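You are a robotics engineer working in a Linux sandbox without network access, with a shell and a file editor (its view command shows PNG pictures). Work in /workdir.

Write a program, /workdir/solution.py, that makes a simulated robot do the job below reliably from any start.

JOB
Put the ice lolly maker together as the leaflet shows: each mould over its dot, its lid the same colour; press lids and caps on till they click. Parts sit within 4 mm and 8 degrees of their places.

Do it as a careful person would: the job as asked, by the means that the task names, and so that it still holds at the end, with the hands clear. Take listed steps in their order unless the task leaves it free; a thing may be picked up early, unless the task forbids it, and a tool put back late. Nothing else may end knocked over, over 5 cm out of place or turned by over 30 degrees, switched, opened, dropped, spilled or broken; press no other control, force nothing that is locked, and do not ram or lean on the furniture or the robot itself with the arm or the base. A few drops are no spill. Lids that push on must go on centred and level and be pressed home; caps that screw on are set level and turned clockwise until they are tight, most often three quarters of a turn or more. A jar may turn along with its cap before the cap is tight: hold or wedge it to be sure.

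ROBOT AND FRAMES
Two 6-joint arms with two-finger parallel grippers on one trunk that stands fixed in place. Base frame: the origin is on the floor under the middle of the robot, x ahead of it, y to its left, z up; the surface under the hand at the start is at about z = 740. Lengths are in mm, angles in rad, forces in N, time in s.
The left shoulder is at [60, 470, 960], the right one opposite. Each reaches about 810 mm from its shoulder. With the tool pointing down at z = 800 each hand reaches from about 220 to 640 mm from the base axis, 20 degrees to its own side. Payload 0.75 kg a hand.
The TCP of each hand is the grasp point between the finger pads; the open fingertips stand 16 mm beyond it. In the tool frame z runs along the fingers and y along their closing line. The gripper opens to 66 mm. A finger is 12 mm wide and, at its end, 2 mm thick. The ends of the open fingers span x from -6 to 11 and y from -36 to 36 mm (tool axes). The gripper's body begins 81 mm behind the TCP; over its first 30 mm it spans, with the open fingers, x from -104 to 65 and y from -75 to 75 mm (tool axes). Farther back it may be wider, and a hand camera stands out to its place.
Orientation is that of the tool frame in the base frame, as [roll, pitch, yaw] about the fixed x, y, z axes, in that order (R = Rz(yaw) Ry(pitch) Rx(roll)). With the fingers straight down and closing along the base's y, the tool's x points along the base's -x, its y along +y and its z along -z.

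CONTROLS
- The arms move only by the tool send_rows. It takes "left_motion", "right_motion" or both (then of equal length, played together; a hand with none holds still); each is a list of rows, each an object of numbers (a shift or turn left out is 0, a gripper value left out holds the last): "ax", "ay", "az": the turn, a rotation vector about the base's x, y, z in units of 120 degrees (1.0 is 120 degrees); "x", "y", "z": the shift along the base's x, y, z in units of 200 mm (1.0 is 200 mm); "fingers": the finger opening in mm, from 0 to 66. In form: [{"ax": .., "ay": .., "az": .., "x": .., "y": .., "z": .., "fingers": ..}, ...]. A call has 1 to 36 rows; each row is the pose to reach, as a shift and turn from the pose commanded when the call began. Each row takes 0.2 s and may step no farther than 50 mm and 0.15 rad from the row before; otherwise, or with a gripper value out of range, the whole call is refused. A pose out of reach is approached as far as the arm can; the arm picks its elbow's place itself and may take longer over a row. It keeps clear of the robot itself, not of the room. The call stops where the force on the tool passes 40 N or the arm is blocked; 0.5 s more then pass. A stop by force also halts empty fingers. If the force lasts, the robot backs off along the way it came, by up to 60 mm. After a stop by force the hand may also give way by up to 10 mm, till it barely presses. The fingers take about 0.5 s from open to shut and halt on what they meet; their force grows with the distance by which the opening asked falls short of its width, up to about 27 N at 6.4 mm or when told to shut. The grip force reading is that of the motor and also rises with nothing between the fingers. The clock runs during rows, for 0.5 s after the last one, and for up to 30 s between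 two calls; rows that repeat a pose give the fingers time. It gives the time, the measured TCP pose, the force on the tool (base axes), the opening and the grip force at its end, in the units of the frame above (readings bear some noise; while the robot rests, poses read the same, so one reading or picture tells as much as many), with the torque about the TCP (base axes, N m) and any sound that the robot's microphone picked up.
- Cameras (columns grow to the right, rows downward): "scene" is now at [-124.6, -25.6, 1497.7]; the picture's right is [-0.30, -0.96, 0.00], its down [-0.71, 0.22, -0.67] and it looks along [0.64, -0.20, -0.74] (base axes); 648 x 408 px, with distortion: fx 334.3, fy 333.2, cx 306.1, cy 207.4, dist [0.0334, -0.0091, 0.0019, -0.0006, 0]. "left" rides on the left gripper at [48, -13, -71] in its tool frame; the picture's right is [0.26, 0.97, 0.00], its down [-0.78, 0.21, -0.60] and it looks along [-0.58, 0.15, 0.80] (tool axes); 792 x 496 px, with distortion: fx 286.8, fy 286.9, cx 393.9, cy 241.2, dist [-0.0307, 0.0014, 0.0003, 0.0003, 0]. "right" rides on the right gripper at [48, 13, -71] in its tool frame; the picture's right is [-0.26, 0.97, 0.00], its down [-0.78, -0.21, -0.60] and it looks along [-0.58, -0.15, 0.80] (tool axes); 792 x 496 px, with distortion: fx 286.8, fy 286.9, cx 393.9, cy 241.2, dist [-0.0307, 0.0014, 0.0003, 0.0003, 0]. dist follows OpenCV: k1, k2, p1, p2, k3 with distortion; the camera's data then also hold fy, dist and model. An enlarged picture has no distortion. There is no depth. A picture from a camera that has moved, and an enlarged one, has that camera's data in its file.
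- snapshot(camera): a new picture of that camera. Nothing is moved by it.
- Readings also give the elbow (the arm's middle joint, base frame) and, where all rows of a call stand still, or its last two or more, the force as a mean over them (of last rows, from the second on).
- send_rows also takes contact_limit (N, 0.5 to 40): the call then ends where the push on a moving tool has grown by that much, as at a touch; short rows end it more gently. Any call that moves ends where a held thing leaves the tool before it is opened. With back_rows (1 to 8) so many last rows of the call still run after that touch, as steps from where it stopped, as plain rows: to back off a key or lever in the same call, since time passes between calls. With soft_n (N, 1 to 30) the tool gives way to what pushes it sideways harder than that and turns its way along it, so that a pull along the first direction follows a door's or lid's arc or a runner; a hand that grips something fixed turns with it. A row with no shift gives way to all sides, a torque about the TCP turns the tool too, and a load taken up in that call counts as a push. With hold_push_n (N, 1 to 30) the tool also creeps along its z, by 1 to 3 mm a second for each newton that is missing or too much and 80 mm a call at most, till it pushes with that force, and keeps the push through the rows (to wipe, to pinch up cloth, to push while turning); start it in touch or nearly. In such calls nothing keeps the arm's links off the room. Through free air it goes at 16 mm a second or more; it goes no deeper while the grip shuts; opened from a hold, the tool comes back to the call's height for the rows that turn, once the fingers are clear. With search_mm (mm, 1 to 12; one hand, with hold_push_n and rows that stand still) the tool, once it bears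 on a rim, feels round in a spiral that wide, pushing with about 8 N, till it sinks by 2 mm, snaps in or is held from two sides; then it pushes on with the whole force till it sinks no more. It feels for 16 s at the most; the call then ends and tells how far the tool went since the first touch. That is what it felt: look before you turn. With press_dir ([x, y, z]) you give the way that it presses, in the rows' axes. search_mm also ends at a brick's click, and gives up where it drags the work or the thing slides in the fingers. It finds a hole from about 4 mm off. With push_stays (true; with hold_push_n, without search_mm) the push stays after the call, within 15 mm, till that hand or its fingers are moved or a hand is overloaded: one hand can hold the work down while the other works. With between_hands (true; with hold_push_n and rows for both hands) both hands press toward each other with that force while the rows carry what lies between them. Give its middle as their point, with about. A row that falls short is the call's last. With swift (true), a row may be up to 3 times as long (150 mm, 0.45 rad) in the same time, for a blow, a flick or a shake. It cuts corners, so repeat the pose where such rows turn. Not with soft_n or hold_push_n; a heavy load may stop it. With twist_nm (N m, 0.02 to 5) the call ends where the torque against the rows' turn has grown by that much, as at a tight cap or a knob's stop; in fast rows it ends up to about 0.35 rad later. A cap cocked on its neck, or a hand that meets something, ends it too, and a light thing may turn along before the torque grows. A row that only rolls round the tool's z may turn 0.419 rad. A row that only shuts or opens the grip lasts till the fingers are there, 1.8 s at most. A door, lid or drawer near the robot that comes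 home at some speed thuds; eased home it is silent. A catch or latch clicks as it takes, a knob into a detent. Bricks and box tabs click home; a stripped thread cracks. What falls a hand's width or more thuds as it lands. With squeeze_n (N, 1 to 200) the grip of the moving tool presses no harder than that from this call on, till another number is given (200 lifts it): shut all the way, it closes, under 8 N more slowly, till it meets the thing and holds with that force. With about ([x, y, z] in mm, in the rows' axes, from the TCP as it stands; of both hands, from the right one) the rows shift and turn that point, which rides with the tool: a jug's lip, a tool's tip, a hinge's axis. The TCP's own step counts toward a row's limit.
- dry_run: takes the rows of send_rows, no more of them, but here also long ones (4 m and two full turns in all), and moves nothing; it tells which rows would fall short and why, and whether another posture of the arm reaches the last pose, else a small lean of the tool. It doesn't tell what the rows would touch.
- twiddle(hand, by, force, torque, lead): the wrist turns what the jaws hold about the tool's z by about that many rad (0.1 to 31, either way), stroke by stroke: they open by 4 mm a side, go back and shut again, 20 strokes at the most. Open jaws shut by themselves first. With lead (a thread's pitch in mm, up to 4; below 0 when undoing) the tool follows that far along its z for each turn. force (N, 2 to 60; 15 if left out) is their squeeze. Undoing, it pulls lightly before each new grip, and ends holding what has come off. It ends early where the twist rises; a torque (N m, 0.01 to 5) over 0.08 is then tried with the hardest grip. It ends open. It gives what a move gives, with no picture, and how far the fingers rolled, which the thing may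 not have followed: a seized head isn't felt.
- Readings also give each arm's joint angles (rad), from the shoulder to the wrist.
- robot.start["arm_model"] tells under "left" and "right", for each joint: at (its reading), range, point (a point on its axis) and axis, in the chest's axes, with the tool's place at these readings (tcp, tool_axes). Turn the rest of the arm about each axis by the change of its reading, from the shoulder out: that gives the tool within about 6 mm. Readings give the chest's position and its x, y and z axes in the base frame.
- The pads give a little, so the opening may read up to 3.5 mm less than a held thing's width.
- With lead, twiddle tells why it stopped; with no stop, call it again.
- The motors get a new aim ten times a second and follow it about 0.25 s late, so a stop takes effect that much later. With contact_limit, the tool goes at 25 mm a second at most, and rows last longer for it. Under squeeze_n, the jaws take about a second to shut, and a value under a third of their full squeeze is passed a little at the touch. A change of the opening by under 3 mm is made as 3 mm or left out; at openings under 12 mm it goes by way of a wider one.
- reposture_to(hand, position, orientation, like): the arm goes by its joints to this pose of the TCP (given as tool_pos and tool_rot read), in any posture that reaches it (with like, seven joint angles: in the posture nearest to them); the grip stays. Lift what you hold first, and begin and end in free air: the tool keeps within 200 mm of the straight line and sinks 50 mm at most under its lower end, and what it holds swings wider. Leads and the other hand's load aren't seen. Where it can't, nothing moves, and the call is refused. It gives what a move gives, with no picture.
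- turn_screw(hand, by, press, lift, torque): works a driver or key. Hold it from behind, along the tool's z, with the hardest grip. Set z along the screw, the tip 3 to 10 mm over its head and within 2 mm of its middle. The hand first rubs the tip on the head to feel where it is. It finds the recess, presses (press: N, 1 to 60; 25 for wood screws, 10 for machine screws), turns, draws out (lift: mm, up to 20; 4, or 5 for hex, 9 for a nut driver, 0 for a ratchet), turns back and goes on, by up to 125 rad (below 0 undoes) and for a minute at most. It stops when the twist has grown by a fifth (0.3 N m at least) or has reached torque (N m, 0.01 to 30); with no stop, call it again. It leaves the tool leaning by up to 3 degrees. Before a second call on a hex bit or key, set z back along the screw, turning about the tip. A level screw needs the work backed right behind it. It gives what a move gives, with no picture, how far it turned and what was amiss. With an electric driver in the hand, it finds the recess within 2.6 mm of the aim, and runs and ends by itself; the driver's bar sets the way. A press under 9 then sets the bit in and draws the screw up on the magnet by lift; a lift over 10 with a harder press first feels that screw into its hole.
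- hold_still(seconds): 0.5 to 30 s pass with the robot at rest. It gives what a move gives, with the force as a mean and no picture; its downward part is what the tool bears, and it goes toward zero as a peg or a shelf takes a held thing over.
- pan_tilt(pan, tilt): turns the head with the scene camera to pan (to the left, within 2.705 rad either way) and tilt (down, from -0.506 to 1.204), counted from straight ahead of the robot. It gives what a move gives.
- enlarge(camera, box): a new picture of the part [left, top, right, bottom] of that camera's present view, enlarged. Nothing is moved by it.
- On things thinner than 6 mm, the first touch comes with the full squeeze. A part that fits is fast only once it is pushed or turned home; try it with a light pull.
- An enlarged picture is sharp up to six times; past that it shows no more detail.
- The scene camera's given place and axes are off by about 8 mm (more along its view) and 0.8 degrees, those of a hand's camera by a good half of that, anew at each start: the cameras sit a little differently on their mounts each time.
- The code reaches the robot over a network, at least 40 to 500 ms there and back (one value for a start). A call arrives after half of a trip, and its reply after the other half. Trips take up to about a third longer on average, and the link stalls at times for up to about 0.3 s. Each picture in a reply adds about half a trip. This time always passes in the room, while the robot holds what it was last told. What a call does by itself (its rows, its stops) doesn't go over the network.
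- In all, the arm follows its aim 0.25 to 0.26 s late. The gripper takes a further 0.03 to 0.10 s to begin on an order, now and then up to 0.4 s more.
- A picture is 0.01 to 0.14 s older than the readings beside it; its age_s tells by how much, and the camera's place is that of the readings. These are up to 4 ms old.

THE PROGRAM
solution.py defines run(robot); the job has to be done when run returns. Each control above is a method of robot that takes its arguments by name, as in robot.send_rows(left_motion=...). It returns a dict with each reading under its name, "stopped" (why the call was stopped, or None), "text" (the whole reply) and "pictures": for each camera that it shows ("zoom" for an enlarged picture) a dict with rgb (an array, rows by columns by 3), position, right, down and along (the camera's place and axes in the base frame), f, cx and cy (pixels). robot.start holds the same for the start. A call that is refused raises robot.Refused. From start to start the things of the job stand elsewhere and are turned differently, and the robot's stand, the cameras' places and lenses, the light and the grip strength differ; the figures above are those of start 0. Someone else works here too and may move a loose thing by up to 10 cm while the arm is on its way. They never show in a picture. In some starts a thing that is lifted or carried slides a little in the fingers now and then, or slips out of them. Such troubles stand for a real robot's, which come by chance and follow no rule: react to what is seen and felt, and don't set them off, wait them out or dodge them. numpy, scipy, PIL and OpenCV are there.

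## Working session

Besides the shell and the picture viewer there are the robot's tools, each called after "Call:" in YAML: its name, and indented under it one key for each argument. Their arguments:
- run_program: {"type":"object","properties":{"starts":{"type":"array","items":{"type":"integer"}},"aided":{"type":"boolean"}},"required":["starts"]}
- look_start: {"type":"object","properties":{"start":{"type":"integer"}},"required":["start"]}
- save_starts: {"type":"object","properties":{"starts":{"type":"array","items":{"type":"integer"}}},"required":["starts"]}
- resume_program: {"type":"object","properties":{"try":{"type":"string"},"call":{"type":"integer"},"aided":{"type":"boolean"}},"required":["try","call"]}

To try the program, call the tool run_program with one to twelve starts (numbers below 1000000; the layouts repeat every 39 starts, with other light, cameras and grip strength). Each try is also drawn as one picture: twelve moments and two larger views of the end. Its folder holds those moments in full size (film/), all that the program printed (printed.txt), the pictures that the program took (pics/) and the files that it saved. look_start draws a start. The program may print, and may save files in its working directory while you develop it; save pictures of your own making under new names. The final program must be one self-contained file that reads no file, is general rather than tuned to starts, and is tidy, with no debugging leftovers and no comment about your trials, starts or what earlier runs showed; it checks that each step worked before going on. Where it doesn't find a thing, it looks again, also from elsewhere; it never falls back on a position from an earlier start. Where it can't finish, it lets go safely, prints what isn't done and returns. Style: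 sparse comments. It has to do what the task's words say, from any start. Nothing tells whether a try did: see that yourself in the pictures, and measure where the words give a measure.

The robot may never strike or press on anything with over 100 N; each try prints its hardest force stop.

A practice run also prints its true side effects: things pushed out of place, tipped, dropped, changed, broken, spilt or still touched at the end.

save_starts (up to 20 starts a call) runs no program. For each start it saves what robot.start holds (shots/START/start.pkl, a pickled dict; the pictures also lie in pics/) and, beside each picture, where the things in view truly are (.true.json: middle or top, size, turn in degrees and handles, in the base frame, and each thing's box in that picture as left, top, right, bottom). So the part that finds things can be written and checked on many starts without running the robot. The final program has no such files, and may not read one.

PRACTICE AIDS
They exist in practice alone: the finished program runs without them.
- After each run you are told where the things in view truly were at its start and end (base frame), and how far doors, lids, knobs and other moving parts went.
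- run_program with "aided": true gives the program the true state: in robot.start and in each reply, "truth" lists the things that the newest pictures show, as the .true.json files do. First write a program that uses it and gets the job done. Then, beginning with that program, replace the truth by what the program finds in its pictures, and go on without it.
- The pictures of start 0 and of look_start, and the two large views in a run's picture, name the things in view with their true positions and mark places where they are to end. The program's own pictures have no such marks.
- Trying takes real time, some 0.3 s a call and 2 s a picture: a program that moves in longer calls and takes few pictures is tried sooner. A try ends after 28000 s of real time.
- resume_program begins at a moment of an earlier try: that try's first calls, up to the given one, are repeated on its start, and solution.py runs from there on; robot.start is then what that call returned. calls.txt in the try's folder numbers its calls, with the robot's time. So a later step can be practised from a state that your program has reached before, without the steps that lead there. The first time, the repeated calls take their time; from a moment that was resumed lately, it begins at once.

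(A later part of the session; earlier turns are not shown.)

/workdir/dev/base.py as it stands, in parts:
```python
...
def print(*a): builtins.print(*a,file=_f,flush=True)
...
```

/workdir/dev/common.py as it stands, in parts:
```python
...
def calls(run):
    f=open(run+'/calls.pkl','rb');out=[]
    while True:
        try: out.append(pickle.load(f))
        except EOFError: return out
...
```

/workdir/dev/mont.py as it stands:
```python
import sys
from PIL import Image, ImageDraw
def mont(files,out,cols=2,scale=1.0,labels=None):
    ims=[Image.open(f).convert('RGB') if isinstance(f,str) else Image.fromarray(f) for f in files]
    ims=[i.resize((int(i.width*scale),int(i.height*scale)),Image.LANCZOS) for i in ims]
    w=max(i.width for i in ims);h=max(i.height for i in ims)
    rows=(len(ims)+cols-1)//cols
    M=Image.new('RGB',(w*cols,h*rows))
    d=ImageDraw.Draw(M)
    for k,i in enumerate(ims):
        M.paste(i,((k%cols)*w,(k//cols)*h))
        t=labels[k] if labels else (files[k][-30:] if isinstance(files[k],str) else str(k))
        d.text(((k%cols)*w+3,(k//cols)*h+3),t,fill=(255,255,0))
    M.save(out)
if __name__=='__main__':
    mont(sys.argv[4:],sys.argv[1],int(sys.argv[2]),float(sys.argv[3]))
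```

```bash
cd /workdir && cat src/c_rig.py src/d_plan.py
```

```text
# ---------------------------------------------------------------- the robot

def tool_axes(azimuth, tilt, roll=0.0):
    """Fingers down, their tips leaning toward the azimuth; the camera is on the near side."""
    turns = np.stack(np.broadcast_arrays(azimuth, np.pi - np.asarray(tilt), roll), -1)
    return Rotation.from_euler("ZYX", turns).as_matrix()


def raised(T, height):
    T = np.array(T)
    T[..., 2, 3] += height
    return T


def between(A, B, t):
    return nudge(A, t * np.r_[B[:3, 3] - A[:3, 3], rotvec(B[:3, :3] @ A[:3, :3].T)])


def gap(A, B):
    return norm(A[:3, 3] - B[:3, 3]), norm(rotvec(A[:3, :3] @ B[:3, :3].T))


def eased(path):
    """The path without its start, slowing down toward its end."""
    while len(path) > 2 and norm(path[-1] - path[-2]) < 1e-4:
        path = path[:-1]
    last = path[-1] - path[-2]
    return path[1:-1] + [path[-1] - share * last for share in ((0.4, 0.12, 0) if norm(last) > 0.02 else (0,))]


class Rig:
    """Moves the arms to true poses and takes the pictures."""

    def __init__(self, robot, world):
        self.robot, self.world = robot, world
        self.read(robot.start)
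        for arm in world.arms:
            mount = inverse(arm.chain(arm.q)[0]) @ camera_pose(robot.start["pictures"][arm.name])
            world.put(arm.camera, arm, mount, [4.5, 4, 5], 0.008)

    def read(self, reply):
        for arm in self.world.arms:
            R = Rotation.from_euler("xyz", reply[arm.name + "_tool_rot"]).as_matrix()
            self.world.moved(arm, arm.angles(pose(reply[arm.name + "_tool_pos"], R)))
            arm.opening = float(reply[arm.name + "_opening"])
            arm.force = np.array(reply[arm.name + "_ft_force"], float)
        self.reply = reply

    def readings_for(self, arm, T):
        return arm.readings_for(T, self.world.x[arm.index])

    def send(self, arm, aims, fingers=None, **options):
        """Gives the motors these aims in turn. False if the arm didn't get through them."""
        last = origin = arm.chain(arm.q + arm.slack)[0]
        poses = []
        for aim in aims:
            T = arm.chain(aim)[0]
            shift, turn = gap(T, last)
            count = int(max(shift / 45, turn / 0.14)) + 1
            poses += [between(last, T, (k + 1) / count) for k in range(count)]
            last = T
        poses.append(last)
        for first in range(0, len(poses), 36):
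            rows = []
            for T in poses[first:first + 36]:
                step = np.r_[(T[:3, 3] - origin[:3, 3]) / 200, rotvec(T[:3, :3] @ origin[:3, :3].T) / (120 * DEG)]
                rows.append(dict(zip(("x", "y", "z", "ax", "ay", "az"), step.tolist())))
                if fingers is not None:
                    rows[-1]["fingers"] = float(fingers)
            origin = T
            self.read(self.robot.send_rows(**{arm.name + "_motion": rows}, **options))
            if self.reply["stopped"] or "out of reach" in self.reply["text"]:
                arm.slack = np.zeros(6)
                return False
        arm.slack = aims[-1] - arm.q
        return True

    def follow(self, arm, path, touch=False, **options):
        """Leads the joints along the path, taking up their play wherever one reverses."""
        before, slack, q, aims = arm.slack, arm.slack, arm.q, []
        run = np.zeros(6)
        for goal in path:
            step = np.where(np.abs(goal - q) > arm.STILL, goal - q, 0)
            slack = np.where(step == 0, slack, np.sign(step) * arm.play)
            run = np.where(run * step < 0, step, run + step)
            q = q + step
            aims.append(q + slack)
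        start = arm.q
        if not self.send(arm, aims, **options):
            return False
        if not touch:
            swing = np.abs(slack - before) / arm.play
            learn = (swing > 1.5) & (swing < 2.5) & (np.abs(q - start).max() < 0.12) & (np.abs(run) > 0.002)
            over = (arm.q - q) * np.sign(slack) / 2
            arm.play = np.clip(arm.play - 0.35 * over * learn, 0.3 * arm.PLAY, 2 * arm.PLAY)
            sliding = (np.abs(run) > 0.002) & ((arm.q - q + run) * np.sign(run) > 0.0015)
            arm.slack = np.where(sliding, np.sign(run) * arm.play, np.clip(arm.slack, -arm.play, arm.play))
        return True

    def straight(self, arm, start, goals, step=28.0):
        """Joint angles along straight lines through these true tool poses."""
        path = []
        for a, b in zip([start] + goals, goals):
            shift, turn = gap(a, b)
            count = int(max(shift, turn * 250) / step) + 1
            path += [self.readings_for(arm, between(a, b, (k + 1) / count)) for k in range(count)]
        return path

    def jointwise(self, arm, start, goal, floor):
        """Joint angles from start to a true pose, with the tool no lower than the floor."""
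        end = self.readings_for(arm, goal)
        path = []
        for q in np.linspace(start, end, int(norm((end - start) * [13, 13, 11, 7, 8, 7])) + 2)[1:-1]:
            T = arm.true_pose(q, self.world.x[arm.index])[0]
            q = self.readings_for(arm, raised(T, max(0.0, floor - T[2, 3])))
            path.append(np.clip(q, arm.LOW - 0.1, arm.HIGH + 0.04))
        return path + [end]

    def line(self, arm, goals, step=28.0, **options):
        return self.follow(arm, eased([arm.q] + self.straight(arm, self.world.pose(arm), goals, step)), **options)

    def grip(self, arm, opening, **options):
        return self.send(arm, [arm.q + arm.slack] * 2, fingers=opening, **options)

    def hand_view(self, arm):
        picture = self.robot.snapshot(camera=arm.name)["pictures"][arm.name]
        self.world.moved(arm, arm.angles(camera_pose(picture) @ inverse(arm.camera.T)))
        return View(picture, arm.camera)

    def aim_head(self):
        self.read(self.robot.pan_tilt(pan=0.0, tilt=0.93))
        self.overview = View(self.robot.snapshot(camera="scene")["pictures"]["scene"], self.world.head)
        self.world.put(self.world.head, None, self.overview.T, 8, 0.014)

    def head_view(self, points, focal):
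        """Enlarged pictures of the scene camera that cover these points, joined into one."""
        wide = self.overview
        wide.T = self.world.pose(self.world.head)
        limit = np.array(wide.free.shape[::-1])
        size = np.ceil(limit * max(wide.f[0] / focal, 1 / 6))
        uv = np.clip(wide.project(np.array(points, float)), 0, limit)
        counts = np.ceil(np.ptp(uv, axis=0) / (0.94 * size)).clip(1).astype(int)
        middle, tiles = (uv.min(0) + uv.max(0)) / 2, []
        for place in itertools.product(*map(range, counts)):
            corner = np.clip(middle + (place - (counts - 1) / 2) * 0.92 * size - size / 2, 0, limit - size).round()
            box = np.r_[corner, corner + size].astype(int).tolist()
            tiles.append(self.robot.enlarge(camera="scene", box=box)["pictures"]["zoom"])
        f = tiles[0]["f"]
        low = np.min([np.array([-t["cx"], -t["cy"]]) * f / t["f"] for t in tiles], axis=0)
        high = np.max([(t["rgb"].shape[1::-1] - np.array([t["cx"], t["cy"]])) * f / t["f"] for t in tiles], axis=0)
        whole = np.zeros((*(high - low).round().astype(int)[::-1], 3), np.uint8)
        for t in tiles:
            k = f / t["f"]
            M = np.array([[k, 0, -k * t["cx"] - low[0]], [0, k, -k * t["cy"] - low[1]]])
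            cv2.warpAffine(np.ascontiguousarray(t["rgb"]), M, whole.shape[1::-1], whole, borderMode=cv2.BORDER_TRANSPARENT)
        return View(dict(tiles[0], rgb=whole, cx=-low[0], cy=-low[1]), self.world.head)
# ---------------------------------------------------------------- choosing grips

# Width between the fingers, and how far they open beyond it.
WIDTH = {"post": 18.0, "cap": 22.0, "mould": 33.6, "lid": 42.0, "stick": 15.5, "plate": 56.0}
ROOM = {"post": 14.0, "cap": 14.0, "mould": 14.0, "lid": 12.0, "stick": 14.0, "plate": 10.0}
# Height in the part down to which the fingertips reach, and the lean allowed to the hand.
TIP = {"post": 50.0, "cap": 2.8, "mould": 75.3, "lid": 2.8, "stick": 82.0, "plate": -2.5}
TILT = {"post": 57, "cap": 42, "mould": 54, "lid": 42, "stick": 48, "plate": 42}
# How deep a part goes into its seat.
DEPTH = {"post": 15.0, "cap": 9.0, "mould": 70.0, "lid": 9.0, "stick": 62.0, "plate": 16.0}
AZIMUTHS = np.arange(-180, 180, 10) * DEG


def poses(p, R):
    T = np.tile(np.eye(4), (*R.shape[:-2], 1, 1))
    T[..., :3, :3], T[..., :3, 3] = R, p
    return T


TURNS = poses(0, rot(AZIMUTHS[:, None] * UP))


def hand_points(opening):
    z = np.array([16, 9, 2, -6, -15, -26, -38, -50, -62])
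    x0, x1, y0, y1 = (np.interp(-z, -Fingers.SECTIONS[:, 0], Fingers.SECTIONS[:, k]) for k in range(1, 5))
    fingers = [np.c_[x, side * (opening / 2 + y), z]
               for x in (x0, (x0 + x1) / 2, x1) for y in (y0, y1) for side in (-1, 1)]
    body = [itertools.product((-22, 22), np.linspace(-78, 78, 9), (-76, -100)),
            itertools.product((42, 65), (-25, 0, 25), (-68, -96)),
            itertools.product((-115, -70), (-21, 21), (-100, -142)),
            itertools.product((-30, 30), (-30, 30), (-130, -170, -210))]
    return np.concatenate(fingers + [list(points) for points in body])


def grips(part):
    """Poses of the tool in the part's frame, each with a cost."""
    out = []
    for tilt in np.arange(0, TILT[part.kind] + 1, 6 if part.flat else 3) * DEG:
        for roll, along in itertools.product(range(-18, 19, 6), (-96, -48, 0, 48, 96)) if part.flat else [(0, 0)]:
            R = tool_axes(0.0, tilt, roll * DEG)
            tips = np.array([along + (7 if part.kind in ("post", "stick") else 4) * np.sin(tilt), 0,
                             TIP[part.kind] + 6 * np.sin(tilt) - 28 * abs(np.sin(roll * DEG)) * 0])
            cost = (tilt / (25 * DEG)) ** 2 + (roll / 6) ** 2 + (along / 60) ** 2
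            out.append((pose(tips - R @ [2.5, 0, 16], R), cost))
    return out


class Planner:
    def __init__(self, world):
        self.world, self.back = world, 1000.0

    def clearance(self, X, skip):
        """How far these points are from the table and from the known parts."""
        room = X[..., 2] - TABLE
        for part in self.world.parts:
            if part.known and part is not skip:
                T = self.world.pose(part)
                near = np.linalg.norm(X[..., :2] - T[:2, 3], axis=-1) < part.radius + 40
                near &= X[..., 2] < T[2, 3] + part.height + 30
                room[near] = np.minimum(room[near], part.distance(apply(inverse(T), X[near])))
        return room

    def costs(self, arm, tools, part, lift):
        """What speaks against each of these tool poses; infinite where it can't be taken."""
        error = self.world.x[arm.index]
        q, above = (arm.readings_for(raised(tools, h), error) for h in (-4, lift))
        margin = np.minimum(arm.margin(q), arm.margin(above))
        cost = np.where(margin > 0, (np.maximum(0.3 - margin, 0) / 0.3) ** 2, np.inf)
        cost += 0.25 * q[:, 3] ** 2 + 0.08 * q[:, 5] ** 2 + 3 * np.maximum(0.6 - q[:, 4], 0)
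        hand = hand_points(WIDTH[part.kind] + ROOM[part.kind])
        some = np.isfinite(cost)
        X = hand @ tools[some, :3, :3].transpose(0, 2, 1) + tools[some, None, :3, 3]
        back = 16 - hand[:, 2]
        need, wish = 1.2 + 0.08 * back, 1.5 + 0.2 * np.minimum(back, 80)
        spare = ((self.clearance(X, part) - need) / wish).min(1)
        cost[some] += np.where(spare > 0, 2 * np.maximum(1 - spare, 0) ** 2, 30 - 30 * spare)
        # Leaflets stand behind the work.
        limit = np.maximum(self.back, tools[some, 0, 3] + 40)[:, None] + 0.25 * (X[..., 2] - TABLE)
        cost[some] += (np.maximum(X[..., 0] - limit + 15, 0).max(1) / 15) ** 2
        return cost

    def best_turn(self, arm, part, T, grip, lift):
        """The best tool pose for holding the part at T in this grip, and its cost."""
        turns = TURNS[[0, len(TURNS) // 2]] if part.flat else TURNS
        tools = T @ turns @ grip
        cost = self.costs(arm, tools, part, lift)
        return tools[cost.argmin()], cost.min()

    def carry(self, arm, part, start, goal, lifts):
        """The best grip for taking the part from start to goal: cost, and the tool's pose at the start."""
        best = (np.inf, None)
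        for grip, cost in sorted(grips(part), key=lambda g: g[1]):
            if cost < best[0]:
                tool, first = self.best_turn(arm, part, start, grip, lifts[0])
                if cost + first < best[0]:
                    best = min(best, (cost + first + self.best_turn(arm, part, goal, grip, lifts[1])[1], tool),
                               key=lambda b: b[0])
        return best
```

```bash
cd /workdir && cat src/e_job.py dev/rec.py dev/trace.py dev/e3.py dev/build.sh dev/common.py
```

```text
# ---------------------------------------------------------------- the job

AREA = (215, 760, -520, 400)


class Trouble(Exception):
    """A step didn't work."""


class Job:
    def __init__(self, robot):
        self.world = World()
        self.rig, self.planner = Rig(robot, self.world), Planner(self.world)

    # ---- looking

    def look(self, view, wanted=()):
        """Fits what the picture shows; gives the share found of each wanted part."""
        world, arm = self.world, view.camera.parent
        if arm and not arm.held:
            world.sight(view, arm.fingers)
        view.T = world.pose(view.camera)
        shares = {}
        for part in dict.fromkeys([world.base, *wanted, *world.parts]):
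            middle = apply(world.pose(part), UP * part.height / 2)
            if part.known and (part in wanted or view.scale(middle) < 1.1 and part is not world.rack):
                shares[part] = world.sight(view, part, 0.45 if part in wanted else 0.6)
        return shares

    def hand_look(self, arm, *wanted):
        return self.look(self.rig.hand_view(arm), wanted)

    def head_look(self, *wanted):
        points = [apply(self.world.pose(p), UP * p.height * k) for p in wanted for k in (0, 1)]
        middle = (np.min(points, 0) + np.max(points, 0)) / 2
        return self.look(self.rig.head_view([middle], 2000), wanted)

    def survey(self):
        world = self.world
        for arm in world.arms:
            self.park(arm)
        self.rig.aim_head()
        view = self.rig.head_view(list(itertools.product(AREA[:2], AREA[2:], (TABLE, TABLE + 110))), 1300)
        for _ in range(2):
            for part in world.moulds + [world.base, world.plate, world.rack] + world.lids + world.caps:
                if not part.known and world.find(view, part, AREA) and part is world.rack:
                    self.fill_rack(view)
        self.planner.back = world.pose(world.plate)[0, 3] + 60
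        return view

    def fill_rack(self, view):
        world = self.world
        T = world.pose(world.rack)
        teal = [sample(view.map("teal"), view.project(apply(T, list(itertools.product([x], (-25, 25), range(35, 90, 5))))))
                for x in (-45, 45)]
        end = 45 if teal[1].sum() > teal[0].sum() else -45
        for part, (x, y) in zip(world.posts + world.sticks, itertools.product((end, 0, -end), (-25, 25))):
            world.put(part, world.rack, pose([x, y, part.rest - TABLE]), [0.5, 0.5, 0.3], [0.015, 0.015, 0], UP * 12)
        for part in world.posts + world.sticks:
            world.sight(view, part)

    def calibrate(self, arm):
        """Looks at the base from two sides."""
        x, y = self.world.pose(self.world.base)[:2, 3]
        for azimuth, tilt, dx, dy, z in (30, 10, -100, -90, 950), (75, 25, -40, -150, 920):
            T = pose([x + dx, y + dy * arm.sign, z], tool_axes(azimuth * arm.sign * DEG, tilt * DEG))
            self.travel(arm, self.within_reach(arm, T))
            self.hand_look(arm, self.world.base)

    # ---- moving

    def within_reach(self, arm, T):
        T = T.copy()
        while self.rig.readings_for(arm, T)[2] < arm.LOW[2] - 0.06:
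            T[:2, 3] += 3 * unit(arm.shoulder[:2] - T[:2, 3])
        return T

    def hanging(self, arm):
        """How far the hand and its load reach below the tool's point."""
        if not arm.held:
            return 25.0
        return max(25.0, self.world.pose(arm)[2, 3] - self.world.pose(arm.held)[2, 3] + 20 * arm.held.flat)

    def travel(self, arm, goal, **options):
        """Up, across above everything, and down to the goal."""
        world, rig = self.world, self.rig
        tops = [world.pose(p)[2, 3] + p.height for p in world.parts if p.known and p is not arm.held]
        floor = max(tops + [TABLE + 120]) + 25 + self.hanging(arm)
        start = world.pose(arm)
        rise, fall = ([self.within_reach(arm, raised(T, h)) for h in np.linspace(0, floor - T[2, 3], 4)[1:] if h > 0]
                      for T in (start, goal))
        path = rig.straight(arm, start, rise)
        path += rig.jointwise(arm, path[-1] if path else arm.q, (fall or [goal])[-1], floor)
        path += rig.straight(arm, (fall or [goal])[-1], fall[-2::-1] + [goal])
        return rig.follow(arm, eased([arm.q] + path), **options)

    def park(self, arm):
        T = pose([260, -480 * arm.sign, 1040], tool_axes(0, 0))
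        if gap(T, self.world.pose(arm))[0] > 40:
            self.travel(arm, T)

    def settle(self, arm, goal, tolerance, point=(0, 0, 0), tries=4):
        """Moves until a point of the tool is over where the goal has it."""
        for _ in range(tries):
            self.rig.line(arm, [goal])
            miss = apply(self.world.pose(arm), point) - apply(goal, point)
            if norm(miss[:2]) < tolerance and abs(miss[2]) < 1.6 * tolerance:
                return True
        return False

    # ---- steps

    def pick(self, arm, part, tool):
        world, rig = self.world, self.rig
        self.park(world.arms[arm is world.arms[0]])
        grip = inverse(world.pose(part)) @ tool
        over = part.height - TIP[part.kind]
        self.travel(arm, self.within_reach(arm, raised(tool, over + 40)), fingers=WIDTH[part.kind] + ROOM[part.kind])
        self.hand_look(arm, part)
        rig.line(arm, [raised(self.upright(part) @ grip, over + 5)])
        self.hand_look(arm, part)
        self.settle(arm, raised(self.upright(part) @ grip, over + 2), 1.5, [0, 0, 14], 2)
        self.settle(arm, self.upright(part) @ grip, 1.2, [0, 0, 14], 3)
        self.hand_look(arm, part)
        rig.grip(arm, 0)
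        self.hold(arm, part)
        self.hand_look(arm, part)
        rig.line(arm, [self.within_reach(arm, raised(world.pose(arm), 32))])

    def upright(self, part):
        T = self.world.pose(part)
        return pose(T[:3, 3], rot(UP * heading(T)))

    def hold(self, arm, part):
        """Takes the part to be between the fingers."""
        T = self.world.relative(part, arm)
        pivot = apply(inverse(T), [2.5, 0, 12]) * [part.flat, 0, 1]
        T[1, 3] -= apply(T, pivot)[1]
        self.world.put(part, arm, T, [0.8, 0.5, 0.8], [0.03, 0.03, 0.03], pivot)
        arm.held = part

    def seat(self, part, holder, offset):
        """The pose that the part is to have."""
        world = self.world
        if part.flat:
            a, b = (apply(world.pose(post), UP * 85) for post in sorted(world.posts, key=lambda p: p.T[0, 3]))
            return pose((a + b) / 2 - UP * 13.3, rot(UP * np.arctan2(*(b - a)[1::-1])))
        mouth = apply(world.pose(holder), offset + UP * DEPTH[part.kind])
        return pose(mouth - UP * DEPTH[part.kind])

    def tool_for(self, arm, T, like):
        """The tool pose, turned like the given one, that brings the held part to T."""
        grip = inverse(self.world.relative(arm.held, arm))
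        R = like[:3, :3] @ (T @ grip)[:3, :3].T
        turn = np.arctan2(R[1, 0] - R[0, 1], R[0, 0] + R[1, 1])
        return T @ pose(R=rot(UP * (np.pi * round(turn / np.pi) if arm.held.flat else turn))) @ grip
# ---- dev recorder
import pickle, time, builtins, traceback, os
np.set_printoptions(precision=2, suppress=True, linewidth=220)
_f = open("log.txt", "w")
def log(*a): builtins.print(*a, file=_f, flush=True)
class Recorder:
    def __init__(s, robot):
        s.r = robot; s.start = robot.start; s.Refused = robot.Refused; s.n = 0
        s.f = open("calls.pkl", "wb"); s.dump("start", {}, robot.start)
    def dump(s, name, k, r):
        r = dict(r)
        if r.get("pictures"):
            r["pictures"] = {c: {**{a: b for a, b in p.items() if a != "rgb"}} for c, p in r["pictures"].items()}
        pickle.dump((s.n, name, k, r), s.f); s.f.flush()
    def __getattr__(s, name):
        def call(**k):
            r = getattr(s.r, name)(**k); s.n += 1; s.dump(name, k, r); s.last = r
            return r
        return call
def trace(job,rec):
    w=job.world;L=job.look
    def look(view,wanted=()):
        ref=view.camera.parent
        before={p:(inverse(w.pose(view.camera))@w.pose(p)) for p in wanted}
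        s=L(view,wanted);view.T=w.pose(view.camera)
        def shift(p):
            c=UP*p.height/2;return view.T[:3,:3]@(apply(inverse(view.T)@w.pose(p),c)-apply(before[p],c))
        log(f'  [{rec.n}] look',ref.name if ref else 'head',' '.join(f'{p.name}={s.get(p) if s.get(p) is None else round(s[p],2)} d{shift(p).round(1)} lean{lean(w.pose(p))/DEG:.1f}' for p in wanted),'|',' '.join(f'{p.name[:1]}{p.kind[:2]}:{x:.1f}' for p,x in s.items() if x is not None and p not in wanted and x<.6))
        im=np.clip(view.image*1.15,0,255).astype(np.uint8)[...,::-1].copy();others=[(p,w.pose(p)) for p in w.parts if p.known]
        im=cv2.resize(im,None,fx=2,fy=2,interpolation=cv2.INTER_LINEAR)
        for p,x in s.items():
            if x is not None:
                for u in view.project(w.outline(view,p,[o for o in others if o[0] is not p])[0]): cv2.circle(im,tuple(int(c) for c in (u*2+.5).round()),1,(255,0,255) if x>=.5 else(0,255,255),-1)
        os.makedirs('ov',exist_ok=True);cv2.imwrite(f'ov/{rec.n:04d}.jpg',im,[1,88])
        return s
    job.look=look
    S=job.settle
    def settle(arm,goal,tol,point=(0,0,0),tries=4):
        n=rec.n;ok=S(arm,goal,tol,point,tries);log(f'  [{rec.n}] settle',ok,rec.n-n,apply(w.pose(arm),point)-apply(goal,point),f'{gap(w.pose(arm),goal)[1]/DEG:.1f}deg');return ok
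    job.settle=settle
    R=job.rig.read
    def read(r):
        R(r)
        extra=[l for l in r['text'].split('\n') if l and not l.startswith(('time_s','left','right_','right joints','chest','head pan'))]
        if r['stopped'] or extra: log(f'  [{rec.n}] !!',r['stopped'],extra)
    job.rig.read=read
def azt(T):
    z=T[:3,2];y=T[:3,1];return f'az{np.arctan2(-y[0],y[1])/DEG:.0f} tilt{np.arccos(np.clip(-z[2],-1,1))/DEG:.0f}'
def run(robot):
    robot=Recorder(robot);job=Job(robot);trace(job,robot);w=job.world;rig=job.rig
    try: go(robot,job,w,rig)
    except Exception: log(traceback.format_exc())
def go(robot,job,w,rig):
    job.survey();log([(p.name,w.pose(p)[:2,3].round()) if p.known else (p.name,None) for p in w.parts])
    for arm in w.arms: job.calibrate(arm);job.park(arm)
    steps=[(w.posts[k],w.base,np.array([SOCKET_X[k],0,13.])) for k in(0,1)]+[(w.plate,w.base,None)]+[(w.caps[k],w.posts[k],UP*78.7) for k in (0,1)]
    steps+=[(w.moulds[k],w.plate,np.array([DOT_X[COLOURS[k]],0,-62.9])) for k in(0,1)]+[(w.lids[k],w.moulds[k],UP*78.5) for k in (0,1)]+[(w.sticks[0],w.lids[0],UP*-42.3)]
    for part,holder,off in steps:
        D=DEPTH[part.kind];goal=job.seat(part,holder,off)
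        plans=[(*job.planner.carry(a,part,job.upright(part),goal,(35,D+12)),a) for a in w.arms];cost,tool,arm=min(plans,key=lambda p:p[0])
        log(part.name,arm.name,[round(p[0],1) for p in plans],azt(tool),'t',robot.last.get('time_s'))
        job.pick(arm,part,tool);log('  opening',arm.opening,'grip',rig.reply[arm.name+'_grasp_force'])
        tool,cost=job.planner.best_turn(arm,part,goal,inverse(w.relative(part,arm)),D+12);log('  place',azt(tool),round(cost,1))
        job.travel(arm,job.within_reach(arm,raised(tool,D+20)))
        w.loosen(part,1,.03,apply(inverse(part.T),[2.5,0,12]))
        hs=[holder] if not part.flat else w.posts
        job.hand_look(arm,part,*hs);job.head_look(part,*hs)
        tip=lambda:w.relative(part,arm)[:3,3]
        aim=lambda h:raised(job.tool_for(arm,job.seat(part,holder,off),tool),h)
        job.settle(arm,aim(D+6),1.0,tip(),2);job.hand_look(arm,part,*hs);job.head_look(part,*hs)
        job.settle(arm,aim(D+2.5),.6,tip(),5)
        def state(t): log(f'  [{robot.n}]',t,'tip',apply(w.pose(arm),tip())-job.seat(part,holder,off)[:3,3],'rot',rotvec(w.pose(arm)[:3,:3]@aim(0)[:3,:3].T)/DEG,'F',arm.force,'slack',(arm.slack*1e3).round(),'open',arm.opening)
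        rig.line(arm,[aim(D-4)],step=3,touch=True);state('in')
        rig.line(arm,[aim(0)],step=12,touch=True);state('down')
        q0=arm.q+arm.slack;T0=arm.chain(q0)[0]
        for d in (4,8,14,20,28,36) if part.kind in('cap','lid','post') else(4,8):
            rig.send(arm,[arm.angles(raised(T0,-d))]);state(f'push{d}')
            if arm.force[2]>28: break
        job.hand_look(arm,part,*hs)
        rig.send(arm,[arm.angles(raised(T0,2))]);state('relax')
        rig.grip(arm,WIDTH[part.kind]+ROOM[part.kind]);arm.held=None;state('open')
        if part.flat: w.put(part,w.base,pose([0,0,85]),[1,1,2],[.02,.01,.01])
        else: w.put(part,holder,pose(off),[.5,.5,2],[.025,.025,0],UP*D/2)
        rig.line(arm,[job.within_reach(arm,raised(w.pose(arm),part.height-TIP[part.kind]+15))])
        w.loosen(w.base,[2,2,0],[0,0,.01]);job.hand_look(arm,part,*hs);T=w.relative(part,part.parent);log('  result',T[:3,3],lean(T)/DEG,'base',w.pose(w.base)[:3,3],heading(w.pose(w.base))/DEG)
    job.park(arm);job.head_look(w.base,w.plate)
    log([(t['name'],t['centre'],t['tilt']) for t in robot.last['truth']] if 'truth' in robot.last else '')
#!/bin/bash
# usage: build.sh letters tail...
cd /workdir; L=$1; shift
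for f in src/[$L]_*.py "$@"; do cat $f; echo; echo; done | sed -e :a -e '/^\n*$/{$d;N;ba' -e '}' > solution.py
python3 -c "import ast;ast.parse(open('solution.py').read())"
import sys,glob,json,pickle,os
import numpy as np, cv2
np.set_printoptions(precision=2,suppress=True,linewidth=200)
from mont import mont
def source(names=None):
    return '\n\n'.join(open(f).read() for f in sorted(glob.glob('/workdir/src/*.py')) if names is None or os.path.basename(f)[0] in names)
def loadpic(f):
    p=json.load(open(f[:-4]+'.json'));p['rgb']=cv2.imread(f)[...,::-1].copy();return p
def overlay(v,pts,k=2,cols=None,gain=1.3):
    im=cv2.resize(np.clip(v.image*gain,0,255).astype(np.uint8),None,fx=k,fy=k,interpolation=cv2.INTER_CUBIC)
    for j,X in enumerate(pts):
        for u in v.project(X): cv2.circle(im,tuple(((u+.5)*k-.5).round().astype(int).clip(-9999,9999)),1,(cols or [(255,0,255)]*99)[j],-1)
    return im
def calls(run):
    f=open(run+'/calls.pkl','rb');out=[]
    while True:
        try: out.append(pickle.load(f))
        except EOFError: return out
class Replay:
    """Gives back a run's recorded replies."""
    class Refused(Exception): pass
    def __init__(s,run,skip=0):
        s.run=run;s.C=calls(run);s.n=0;s.files=sorted(glob.glob(run+'/pics/*.png'),key=lambda f:int(os.path.basename(f).split('_')[0]));s.k=3
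        s.start=s.C[0][3]
        for c,p in s.start['pictures'].items(): p['rgb']=cv2.imread(glob.glob(f'{run}/pics/000_{c}.png')[0])[...,::-1].copy()
        s.last=s.start
    def __getattr__(s,name):
        def call(**k):
            s.n+=1
            if s.n>=len(s.C): raise KeyboardInterrupt('end of record')
            n,nm,kk,r=s.C[s.n]
            if nm!=name: raise KeyboardInterrupt(f'diverged at {n}: {nm} vs {name}')
            for c,p in (r.get('pictures') or {}).items():
                f=s.files[s.k];s.k+=1;assert c in f,(c,f);r=dict(r,pictures={c:dict(p,rgb=cv2.imread(f)[...,::-1].copy())});s.file=f
            s.last=r;return r
        return call
```

Call:
run_program:
  starts: [0]
  aided: true

```text
start 0: the program ran to its end; ended at 110 s after 56 calls; force stops 0; side effects: none; picture: runs/009_start0/film.png
truly, at the start (base frame, mm): lolly stand base middle [404.0, -16.0, 754.0], turned -83.0 degrees; mould plate middle [536.0, -10.0, 757.0], turned -85.0 degrees; stand post middle [445.0, -245.0, 793.0], turned -97.0 degrees; stand post middle [495.0, -251.0, 793.0], turned -97.0 degrees; red lolly mould middle [439.0, 203.0, 784.0], turned -131.0 degrees; lolly stick middle [439.0, -289.0, 795.0], turned -97.0 degrees; yellow lolly mould middle [298.0, 44.0, 784.0], turned 167.0 degrees; lolly stick middle [434.0, -334.0, 795.0], turned -97.0 degrees; green lolly mould middle [512.0, 207.0, 784.0], turned 94.0 degrees; lolly stick middle [489.0, -296.0, 795.0], turned -97.0 degrees; blue lolly mould middle [307.0, 220.0, 784.0], turned -66.0 degrees; lolly stick middle [483.0, -340.0, 795.0], turned -97.0 degrees; post cap middle [307.0, -62.0, 748.0], turned -80.0 degrees; post cap middle [258.0, 150.0, 748.0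], turned -128.0 degrees; red mould lid middle [278.0, -342.0, 750.0], turned -144.0 degrees; yellow mould lid middle [595.0, -358.0, 750.0], turned 102.0 degrees
truly, at the end (base frame, mm): lolly stand base middle [395.0, -17.0, 754.0], turned -87.0 degrees; mould plate middle [536.0, -10.0, 757.0], turned -85.0 degrees; stand post middle [445.0, -245.0, 793.0], turned -97.0 degrees; stand post middle [389.0, 97.0, 796.0], turned 47.0 degrees; red lolly mould middle [439.0, 203.0, 784.0], turned -131.0 degrees; lolly stick middle [439.0, -290.0, 795.0], turned -97.0 degrees; yellow lolly mould middle [298.0, 44.0, 784.0], turned 167.0 degrees; lolly stick middle [433.0, -334.0, 795.0], turned -97.0 degrees; green lolly mould middle [512.0, 207.0, 784.0], turned 94.0 degrees; lolly stick middle [489.0, -296.0, 795.0], turned -97.0 degrees; blue lolly mould middle [307.0, 220.0, 784.0], turned -66.0 degrees; lolly stick middle [483.0, -341.0, 795.0], turned -97.0 degrees; post cap middle [307.0, -62.0, 748.0], turned -80.0 degrees; post cap middle [258.0, 150.0, 748.0], turned -128.0 degrees; red mould lid middle [278.0, -342.0, 750.0], turned -144.0 degrees; yellow mould lid middle [595.0, -358.0, 750.0], turned 102.0 degrees
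```

```bash
cd /workdir && cat runs/009_start0/log.txt; ls runs/009_start0/ov
```

```text
[('base', array([403.,  -8.])), ('plate', array([534.,  -1.])), ('rack', array([ 465., -284.])), ('post', array([ 495., -243.])), ('post', array([ 446., -236.])), ('cap', array([306., -54.])), ('cap', array([256., 158.])), ('red mould', array([437., 212.])), ('yellow mould', array([297.,  51.])), ('green mould', array([511., 216.])), ('blue mould', array([305., 228.])), ('red lid', array([ 278., -334.])), ('yellow lid', array([ 595., -349.])), ('green lid', array([ 363., -239.])), ('blue lid', array([ 296., -105.])), ('stick', array([ 490., -287.])), ('stick', array([ 440., -281.])), ('stick', array([ 484., -332.])), ('stick', array([ 434., -326.]))]
  [12] look left base=1.0 d[-15.6 -22.7   5.1] lean0.1 | 
  [14] look left base=1.0 d[ 6.6 -0.2  5.7] lean0.1 | 
  [17] look right base=1.0 d[-9.6 -5.1  3.8] lean0.1 | sst:0.6
  [19] look right base=0.99 d[-2.3  1.4 -1.4] lean0.1 | 
post right [inf, np.float64(1.7)] az-87 tilt27 t 53.1
  [22] look right post=0.82 d[-3.7 -3.7 -2.2] lean0.2 | sst:0.4
  [24] look right post=0.83 d[-0.2 -0.3 -0. ] lean0.3 | 
  [26] settle True 2 [0.47 1.28 1.01] 0.5deg
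  [28] settle True 2 [ 0.24  0.28 -1.31] 0.5deg
  [29] look right post=0.83 d[-0.1 -0.3  0.4] lean0.4 | ppo:0.5 sst:0.5
  [31] look right post=0.82 d[ 0.  -0.   0.2] lean2.1 | ppo:0.5
  opening 16.5 grip 27.1
  place az60 tilt25 0.2
  [35] look right post=0.9 d[-0.3 -0.5  0.1] lean5.7 base=0.99 d[ 0.2 -0.2  0.9] lean0.1 | 
  [36] look head post=0.84 d[ 0.1  0.5 -0.2] lean6.0 base=0.98 d[-0.2 -0.   0.2] lean0.1 | ppl:0.5
  [38] settle False 2 [ 0.09 -2.37 -1.88] 0.2deg
  [39] look right post=0.68 d[ 0.1  0.1 -0.1] lean0.2 base=0.98 d[-0.3 -0.4  0.1] lean0.1 | 
  [40] look head post=0.75 d[-0.1  0.1 -0. ] lean0.2 base=0.96 d[-0.1 -0.   0.1] lean0.1 | ppl:0.5
  [45] settle True 5 [-0.04 -0.39 -0.88] 0.5deg
  [46] in tip [ 2.16  4.74 16.44] rot [ 0.97 -0.58  0.61] F [5.2 9.9 9.9] slack [-2. 21. 11. -6.  6. 14.] open 16.5
  [47] down tip [1.04 4.68 6.79] rot [ 1.05 -0.68  0.63] F [2.  3.1 7.6] slack [ 2. 28.  1. -7. 11. 14.] open 16.5
  [48] push4 tip [1.12 5.13 6.6 ] rot [ 1.2  -0.65  0.51] F [-1.5 -1.3 11.9] slack [ 2. 34.  2. -8.  6. 13.] open 16.5
  [49] push8 tip [1.32 5.79 6.52] rot [ 1.34 -0.73  0.51] F [-1.5 -2.1 13.6] slack [ 2. 40.  3. -8.  2. 12.] open 16.5
  [50] push14 tip [2.3  8.85 6.67] rot [ 1.94 -1.06  0.62] F [-2.9 -5.4 16.9] slack [  1.  47.   6. -10.   4.  14.] open 16.5
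  [51] push20 tip [ 3.15 11.73  6.05] rot [ 2.59 -1.53  0.72] F [-0.4  0.3 18.3] slack [-0. 56.  3. -8. 13. 14.] open 16.5
  [52] push28 tip [ 3.54 14.71  5.52] rot [ 3.12 -1.87  0.97] F [ -7.1 -11.4  23.1] slack [ -2.  67.   4. -10.  13.  19.] open 16.5
  [53] push36 tip [ 4.15 18.74  4.63] rot [ 3.8  -2.4   1.22] F [-0.7 -0.8 23.1] slack [-4. 76.  4. -9. 18. 20.] open 16.7
  [54] look right post=0.14 d[ 0.  0. -0.] lean4.7 base=0.38 d[-0.1 -0.  -0.1] lean0.1 | 
  [55] relax tip [-0.37  3.88  2.7 ] rot [ 0.77 -0.4   0.48] F [0.7 1.8 0.8] slack [ 1. 19.  0. -7. 15. 10.] open 16.5
Traceback (most recent call last):
  File "solution.py", line 1174, in run
    try: go(robot,job,w,rig)
         ~~^^^^^^^^^^^^^^^^^
  File "solution.py", line 1204, in go
    rig.grip(arm,WIDTH[part.kind]+ROOM[part.kind]);arm.held=None;state('open')
                                                                 ~~~~~^^^^^^^^
  File "solution.py", line 1195, in state
    def state(t): log(f'  [{robot.n}]',t,'tip',apply(w.pose(arm),tip())-job.seat(part,holder,off)[:3,3],'rot',rotvec(w.pose(arm)[:3,:3]@aim(0)[:3,:3].T)/DEG,'F',arm.force,'slack',(arm.slack*1e3).round(),'open',arm.opening)
                                                                                                                                        ~~~^^^
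  File "solution.py", line 1192, in <lambda>
    aim=lambda h:raised(job.tool_for(arm,job.seat(part,holder,off),tool),h)
                        ~~~~~~~~~~~~^^^^^^^^^^^^^^^^^^^^^^^^^^^^^^^^^^^^
  File "solution.py", line 1117, in tool_for
    return T @ pose(R=rot(UP * (np.pi * round(turn / np.pi) if arm.held.flat else turn))) @ grip
                                                               ^^^^^^^^^^^^^
AttributeError: 'NoneType' object has no attribute 'flat'

0012.jpg
0014.jpg
0017.jpg
0019.jpg
0022.jpg
0024.jpg
0029.jpg
0031.jpg
0035.jpg
0036.jpg
0039.jpg
0040.jpg
0054.jpg
```

View /workdir/runs/009_start0/film.png

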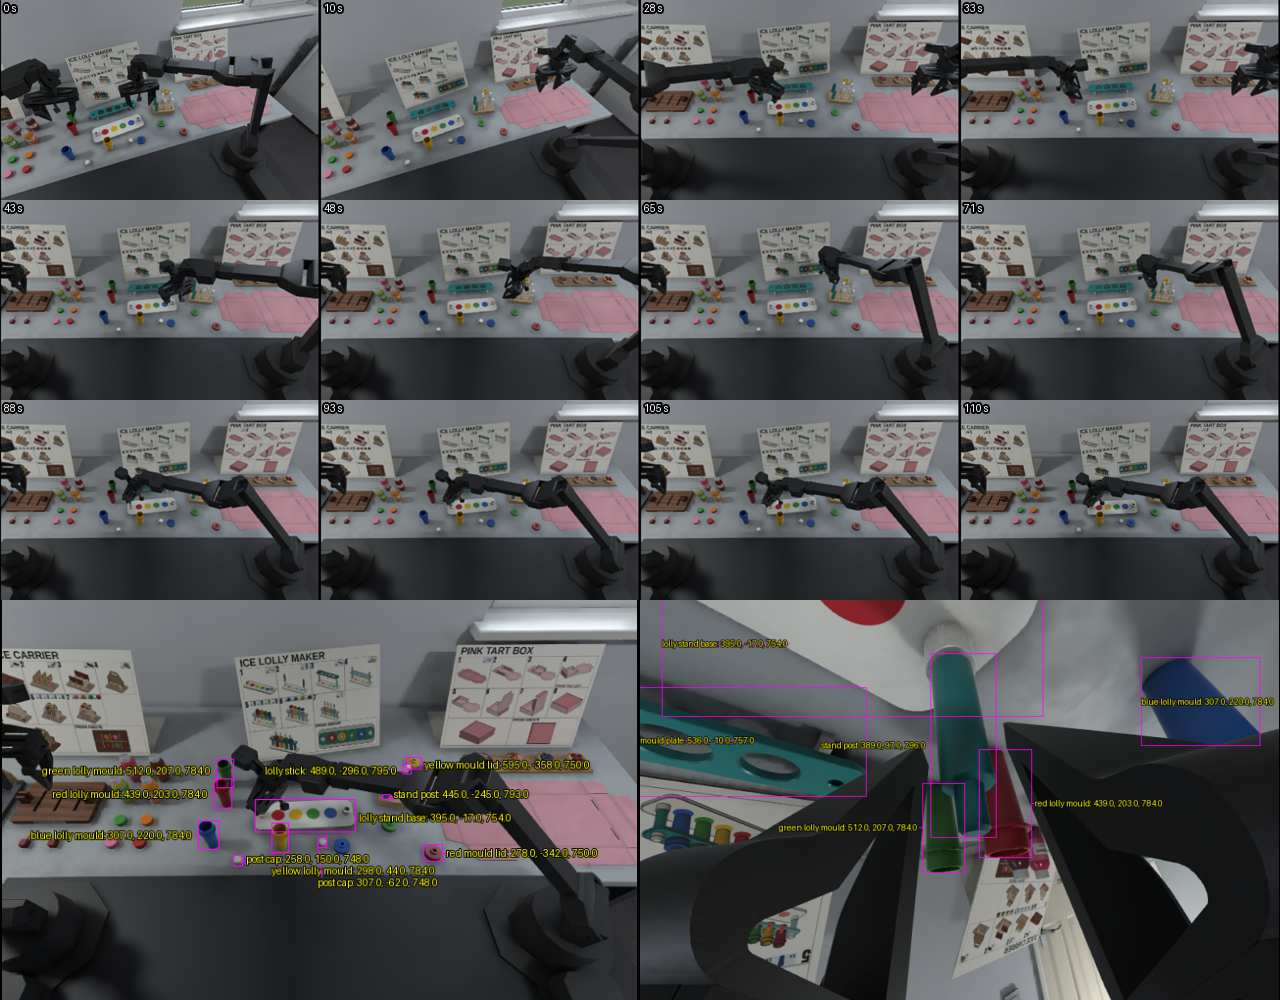

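```bash
cd /workdir && python3 dev/mont.py v/m.png 2 0.5 runs/009_start0/ov/00{29,31,39,40,54}.jpg && python3 - <<'E'
import sys;sys.path.insert(0,'dev')
from common import *
C=calls('runs/009_start0')
for n,name,k,r in C[40:]:
    if name=='send_rows':
        m=k['right_motion'];print(n,len(m),'cmd',np.array([m[-1][a]*200 for a in 'xyz']),np.array([m[-1][a]*120 for a in ('ax','ay','az')]),'pos',np.array(r['right_tool_pos']),'q',np.round(np.array(r['right_joint angles'])*1000),'F',r['right_ft_force'],r['right_moment'])
E
```

```text
41 2 cmd [-0.24  3.14  1.56] [0.52 0.04 0.  ] pos [389.1  97.9 840.7] q [1049.  915.    0.  922.  -14.  822.   -5.] F [-8.8, -15.8, 2.0] [-0.23, -0.02, -0.02]
42 2 cmd [ 0.45  0.79 -2.15] [ 0.09  0.04 -0.16] pos [389.3  99.1 838.8] q [1049.  922.    0.  915.  -12.  822.   -5.] F [-8.7, -14.7, 1.4] [-0.13, -0.03, 0.05]
43 2 cmd [ 1.69  1.25 20.76] [ 1.38 -1.16  0.1 ] pos [390.5 100.  840. ] q [1049.  918.    0.  918.  -17.  810.    0.] F [13.3, 20.9, -4.1] [-0.17, 0.26, -0.03]
44 2 cmd [  1.49  -6.32 -22.82] [-2.17  1.25 -0.4 ] pos [389.8  98.  837.9] q [1049.  920.    0.  918.  -23.  820.    7.] F [-7.6, -12.5, 1.0] [0.31, -0.09, -0.01]
45 2 cmd [0.47 1.25 0.66] [ 0.41 -0.14  0.32] pos [390.   98.6 837.7] q [1049.  925.    0.  909.  -21.  827.    7.] F [-10.5, -17.1, 1.2] [0.22, -0.2, -0.04]
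46 3 cmd [-0.6  -0.74 -9.56] [0.05 0.07 0.32] pos [391.4 102.3 837.4] q [1049.  925.    0.  918.  -10.  792.  -16.] F [5.2, 9.9, 9.9] [-0.44, 0.18, 0.0]
47 3 cmd [ -3.51   1.85 -11.05] [-0.07 -0.12  0.33] pos [390.1 102.3 827.7] q [1049.  935.    0.  932.  -10.  768.  -17.] F [2.0, 3.1, 7.6] [-0.18, 0.19, 0.0]
48 2 cmd [ 0.  0. -4.] [0. 0. 0.] pos [390.2 102.6 827.5] q [1049.  935.    0.  934.  -10.  764.  -14.] F [-1.5, -1.3, 11.9] [-0.36, 0.25, -0.02]
49 2 cmd [-0. -0. -4.] [-0.  0.  0.] pos [390.3 103.1 827.4] q [1051.  935.    0.  934.  -10.  759.  -12.] F [-1.5, -2.1, 13.6] [-0.45, 0.27, 0.0]
50 2 cmd [ 0.  0. -6.] [ 0. -0.  0.] pos [390.9 105.5 827.5] q [1051.  939.    0.  934.  -10.  745.  -12.] F [-2.9, -5.4, 16.9] [-0.36, 0.26, -0.01]
51 2 cmd [-0.  0. -6.] [-0.  0.  0.] pos [391.2 107.7 826.8] q [1052.  941.    0.  935.  -10.  726.  -14.] F [-0.4, 0.3, 18.3] [-0.41, 0.34, 0.0]
52 2 cmd [ 0.  0. -8.] [ 0. -0. -0.] pos [391.2 110.1 826.2] q [1054.  944.    0.  935.  -10.  712.  -16.] F [-7.1, -11.4, 23.1] [-0.43, 0.25, -0.02]
53 2 cmd [-0. -0. -8.] [-0.  0. -0.] pos [391.2 113.4 825.2] q [1056.  948.    0.  937.  -12.  691.  -17.] F [-0.7, -0.8, 23.1] [-0.44, 0.12, -0.06]
55 2 cmd [-0.52 -0.24 37.9 ] [-0.1   0.11 -0.09] pos [388.8 101.9 823.4] q [1051.  941.    0.  935.  -10.  766.  -10.] F [0.7, 1.8, 0.8] [0.48, -0.32, 0.05]
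56 3 cmd [0. 0. 0.] [0. 0. 0.] pos [388.   99.8 821.3] q [1051.  941.    0.  939.  -12.  771.  -10.] F [2.2, 4.0, 1.0] [0.01, 0.06, -0.05]
```

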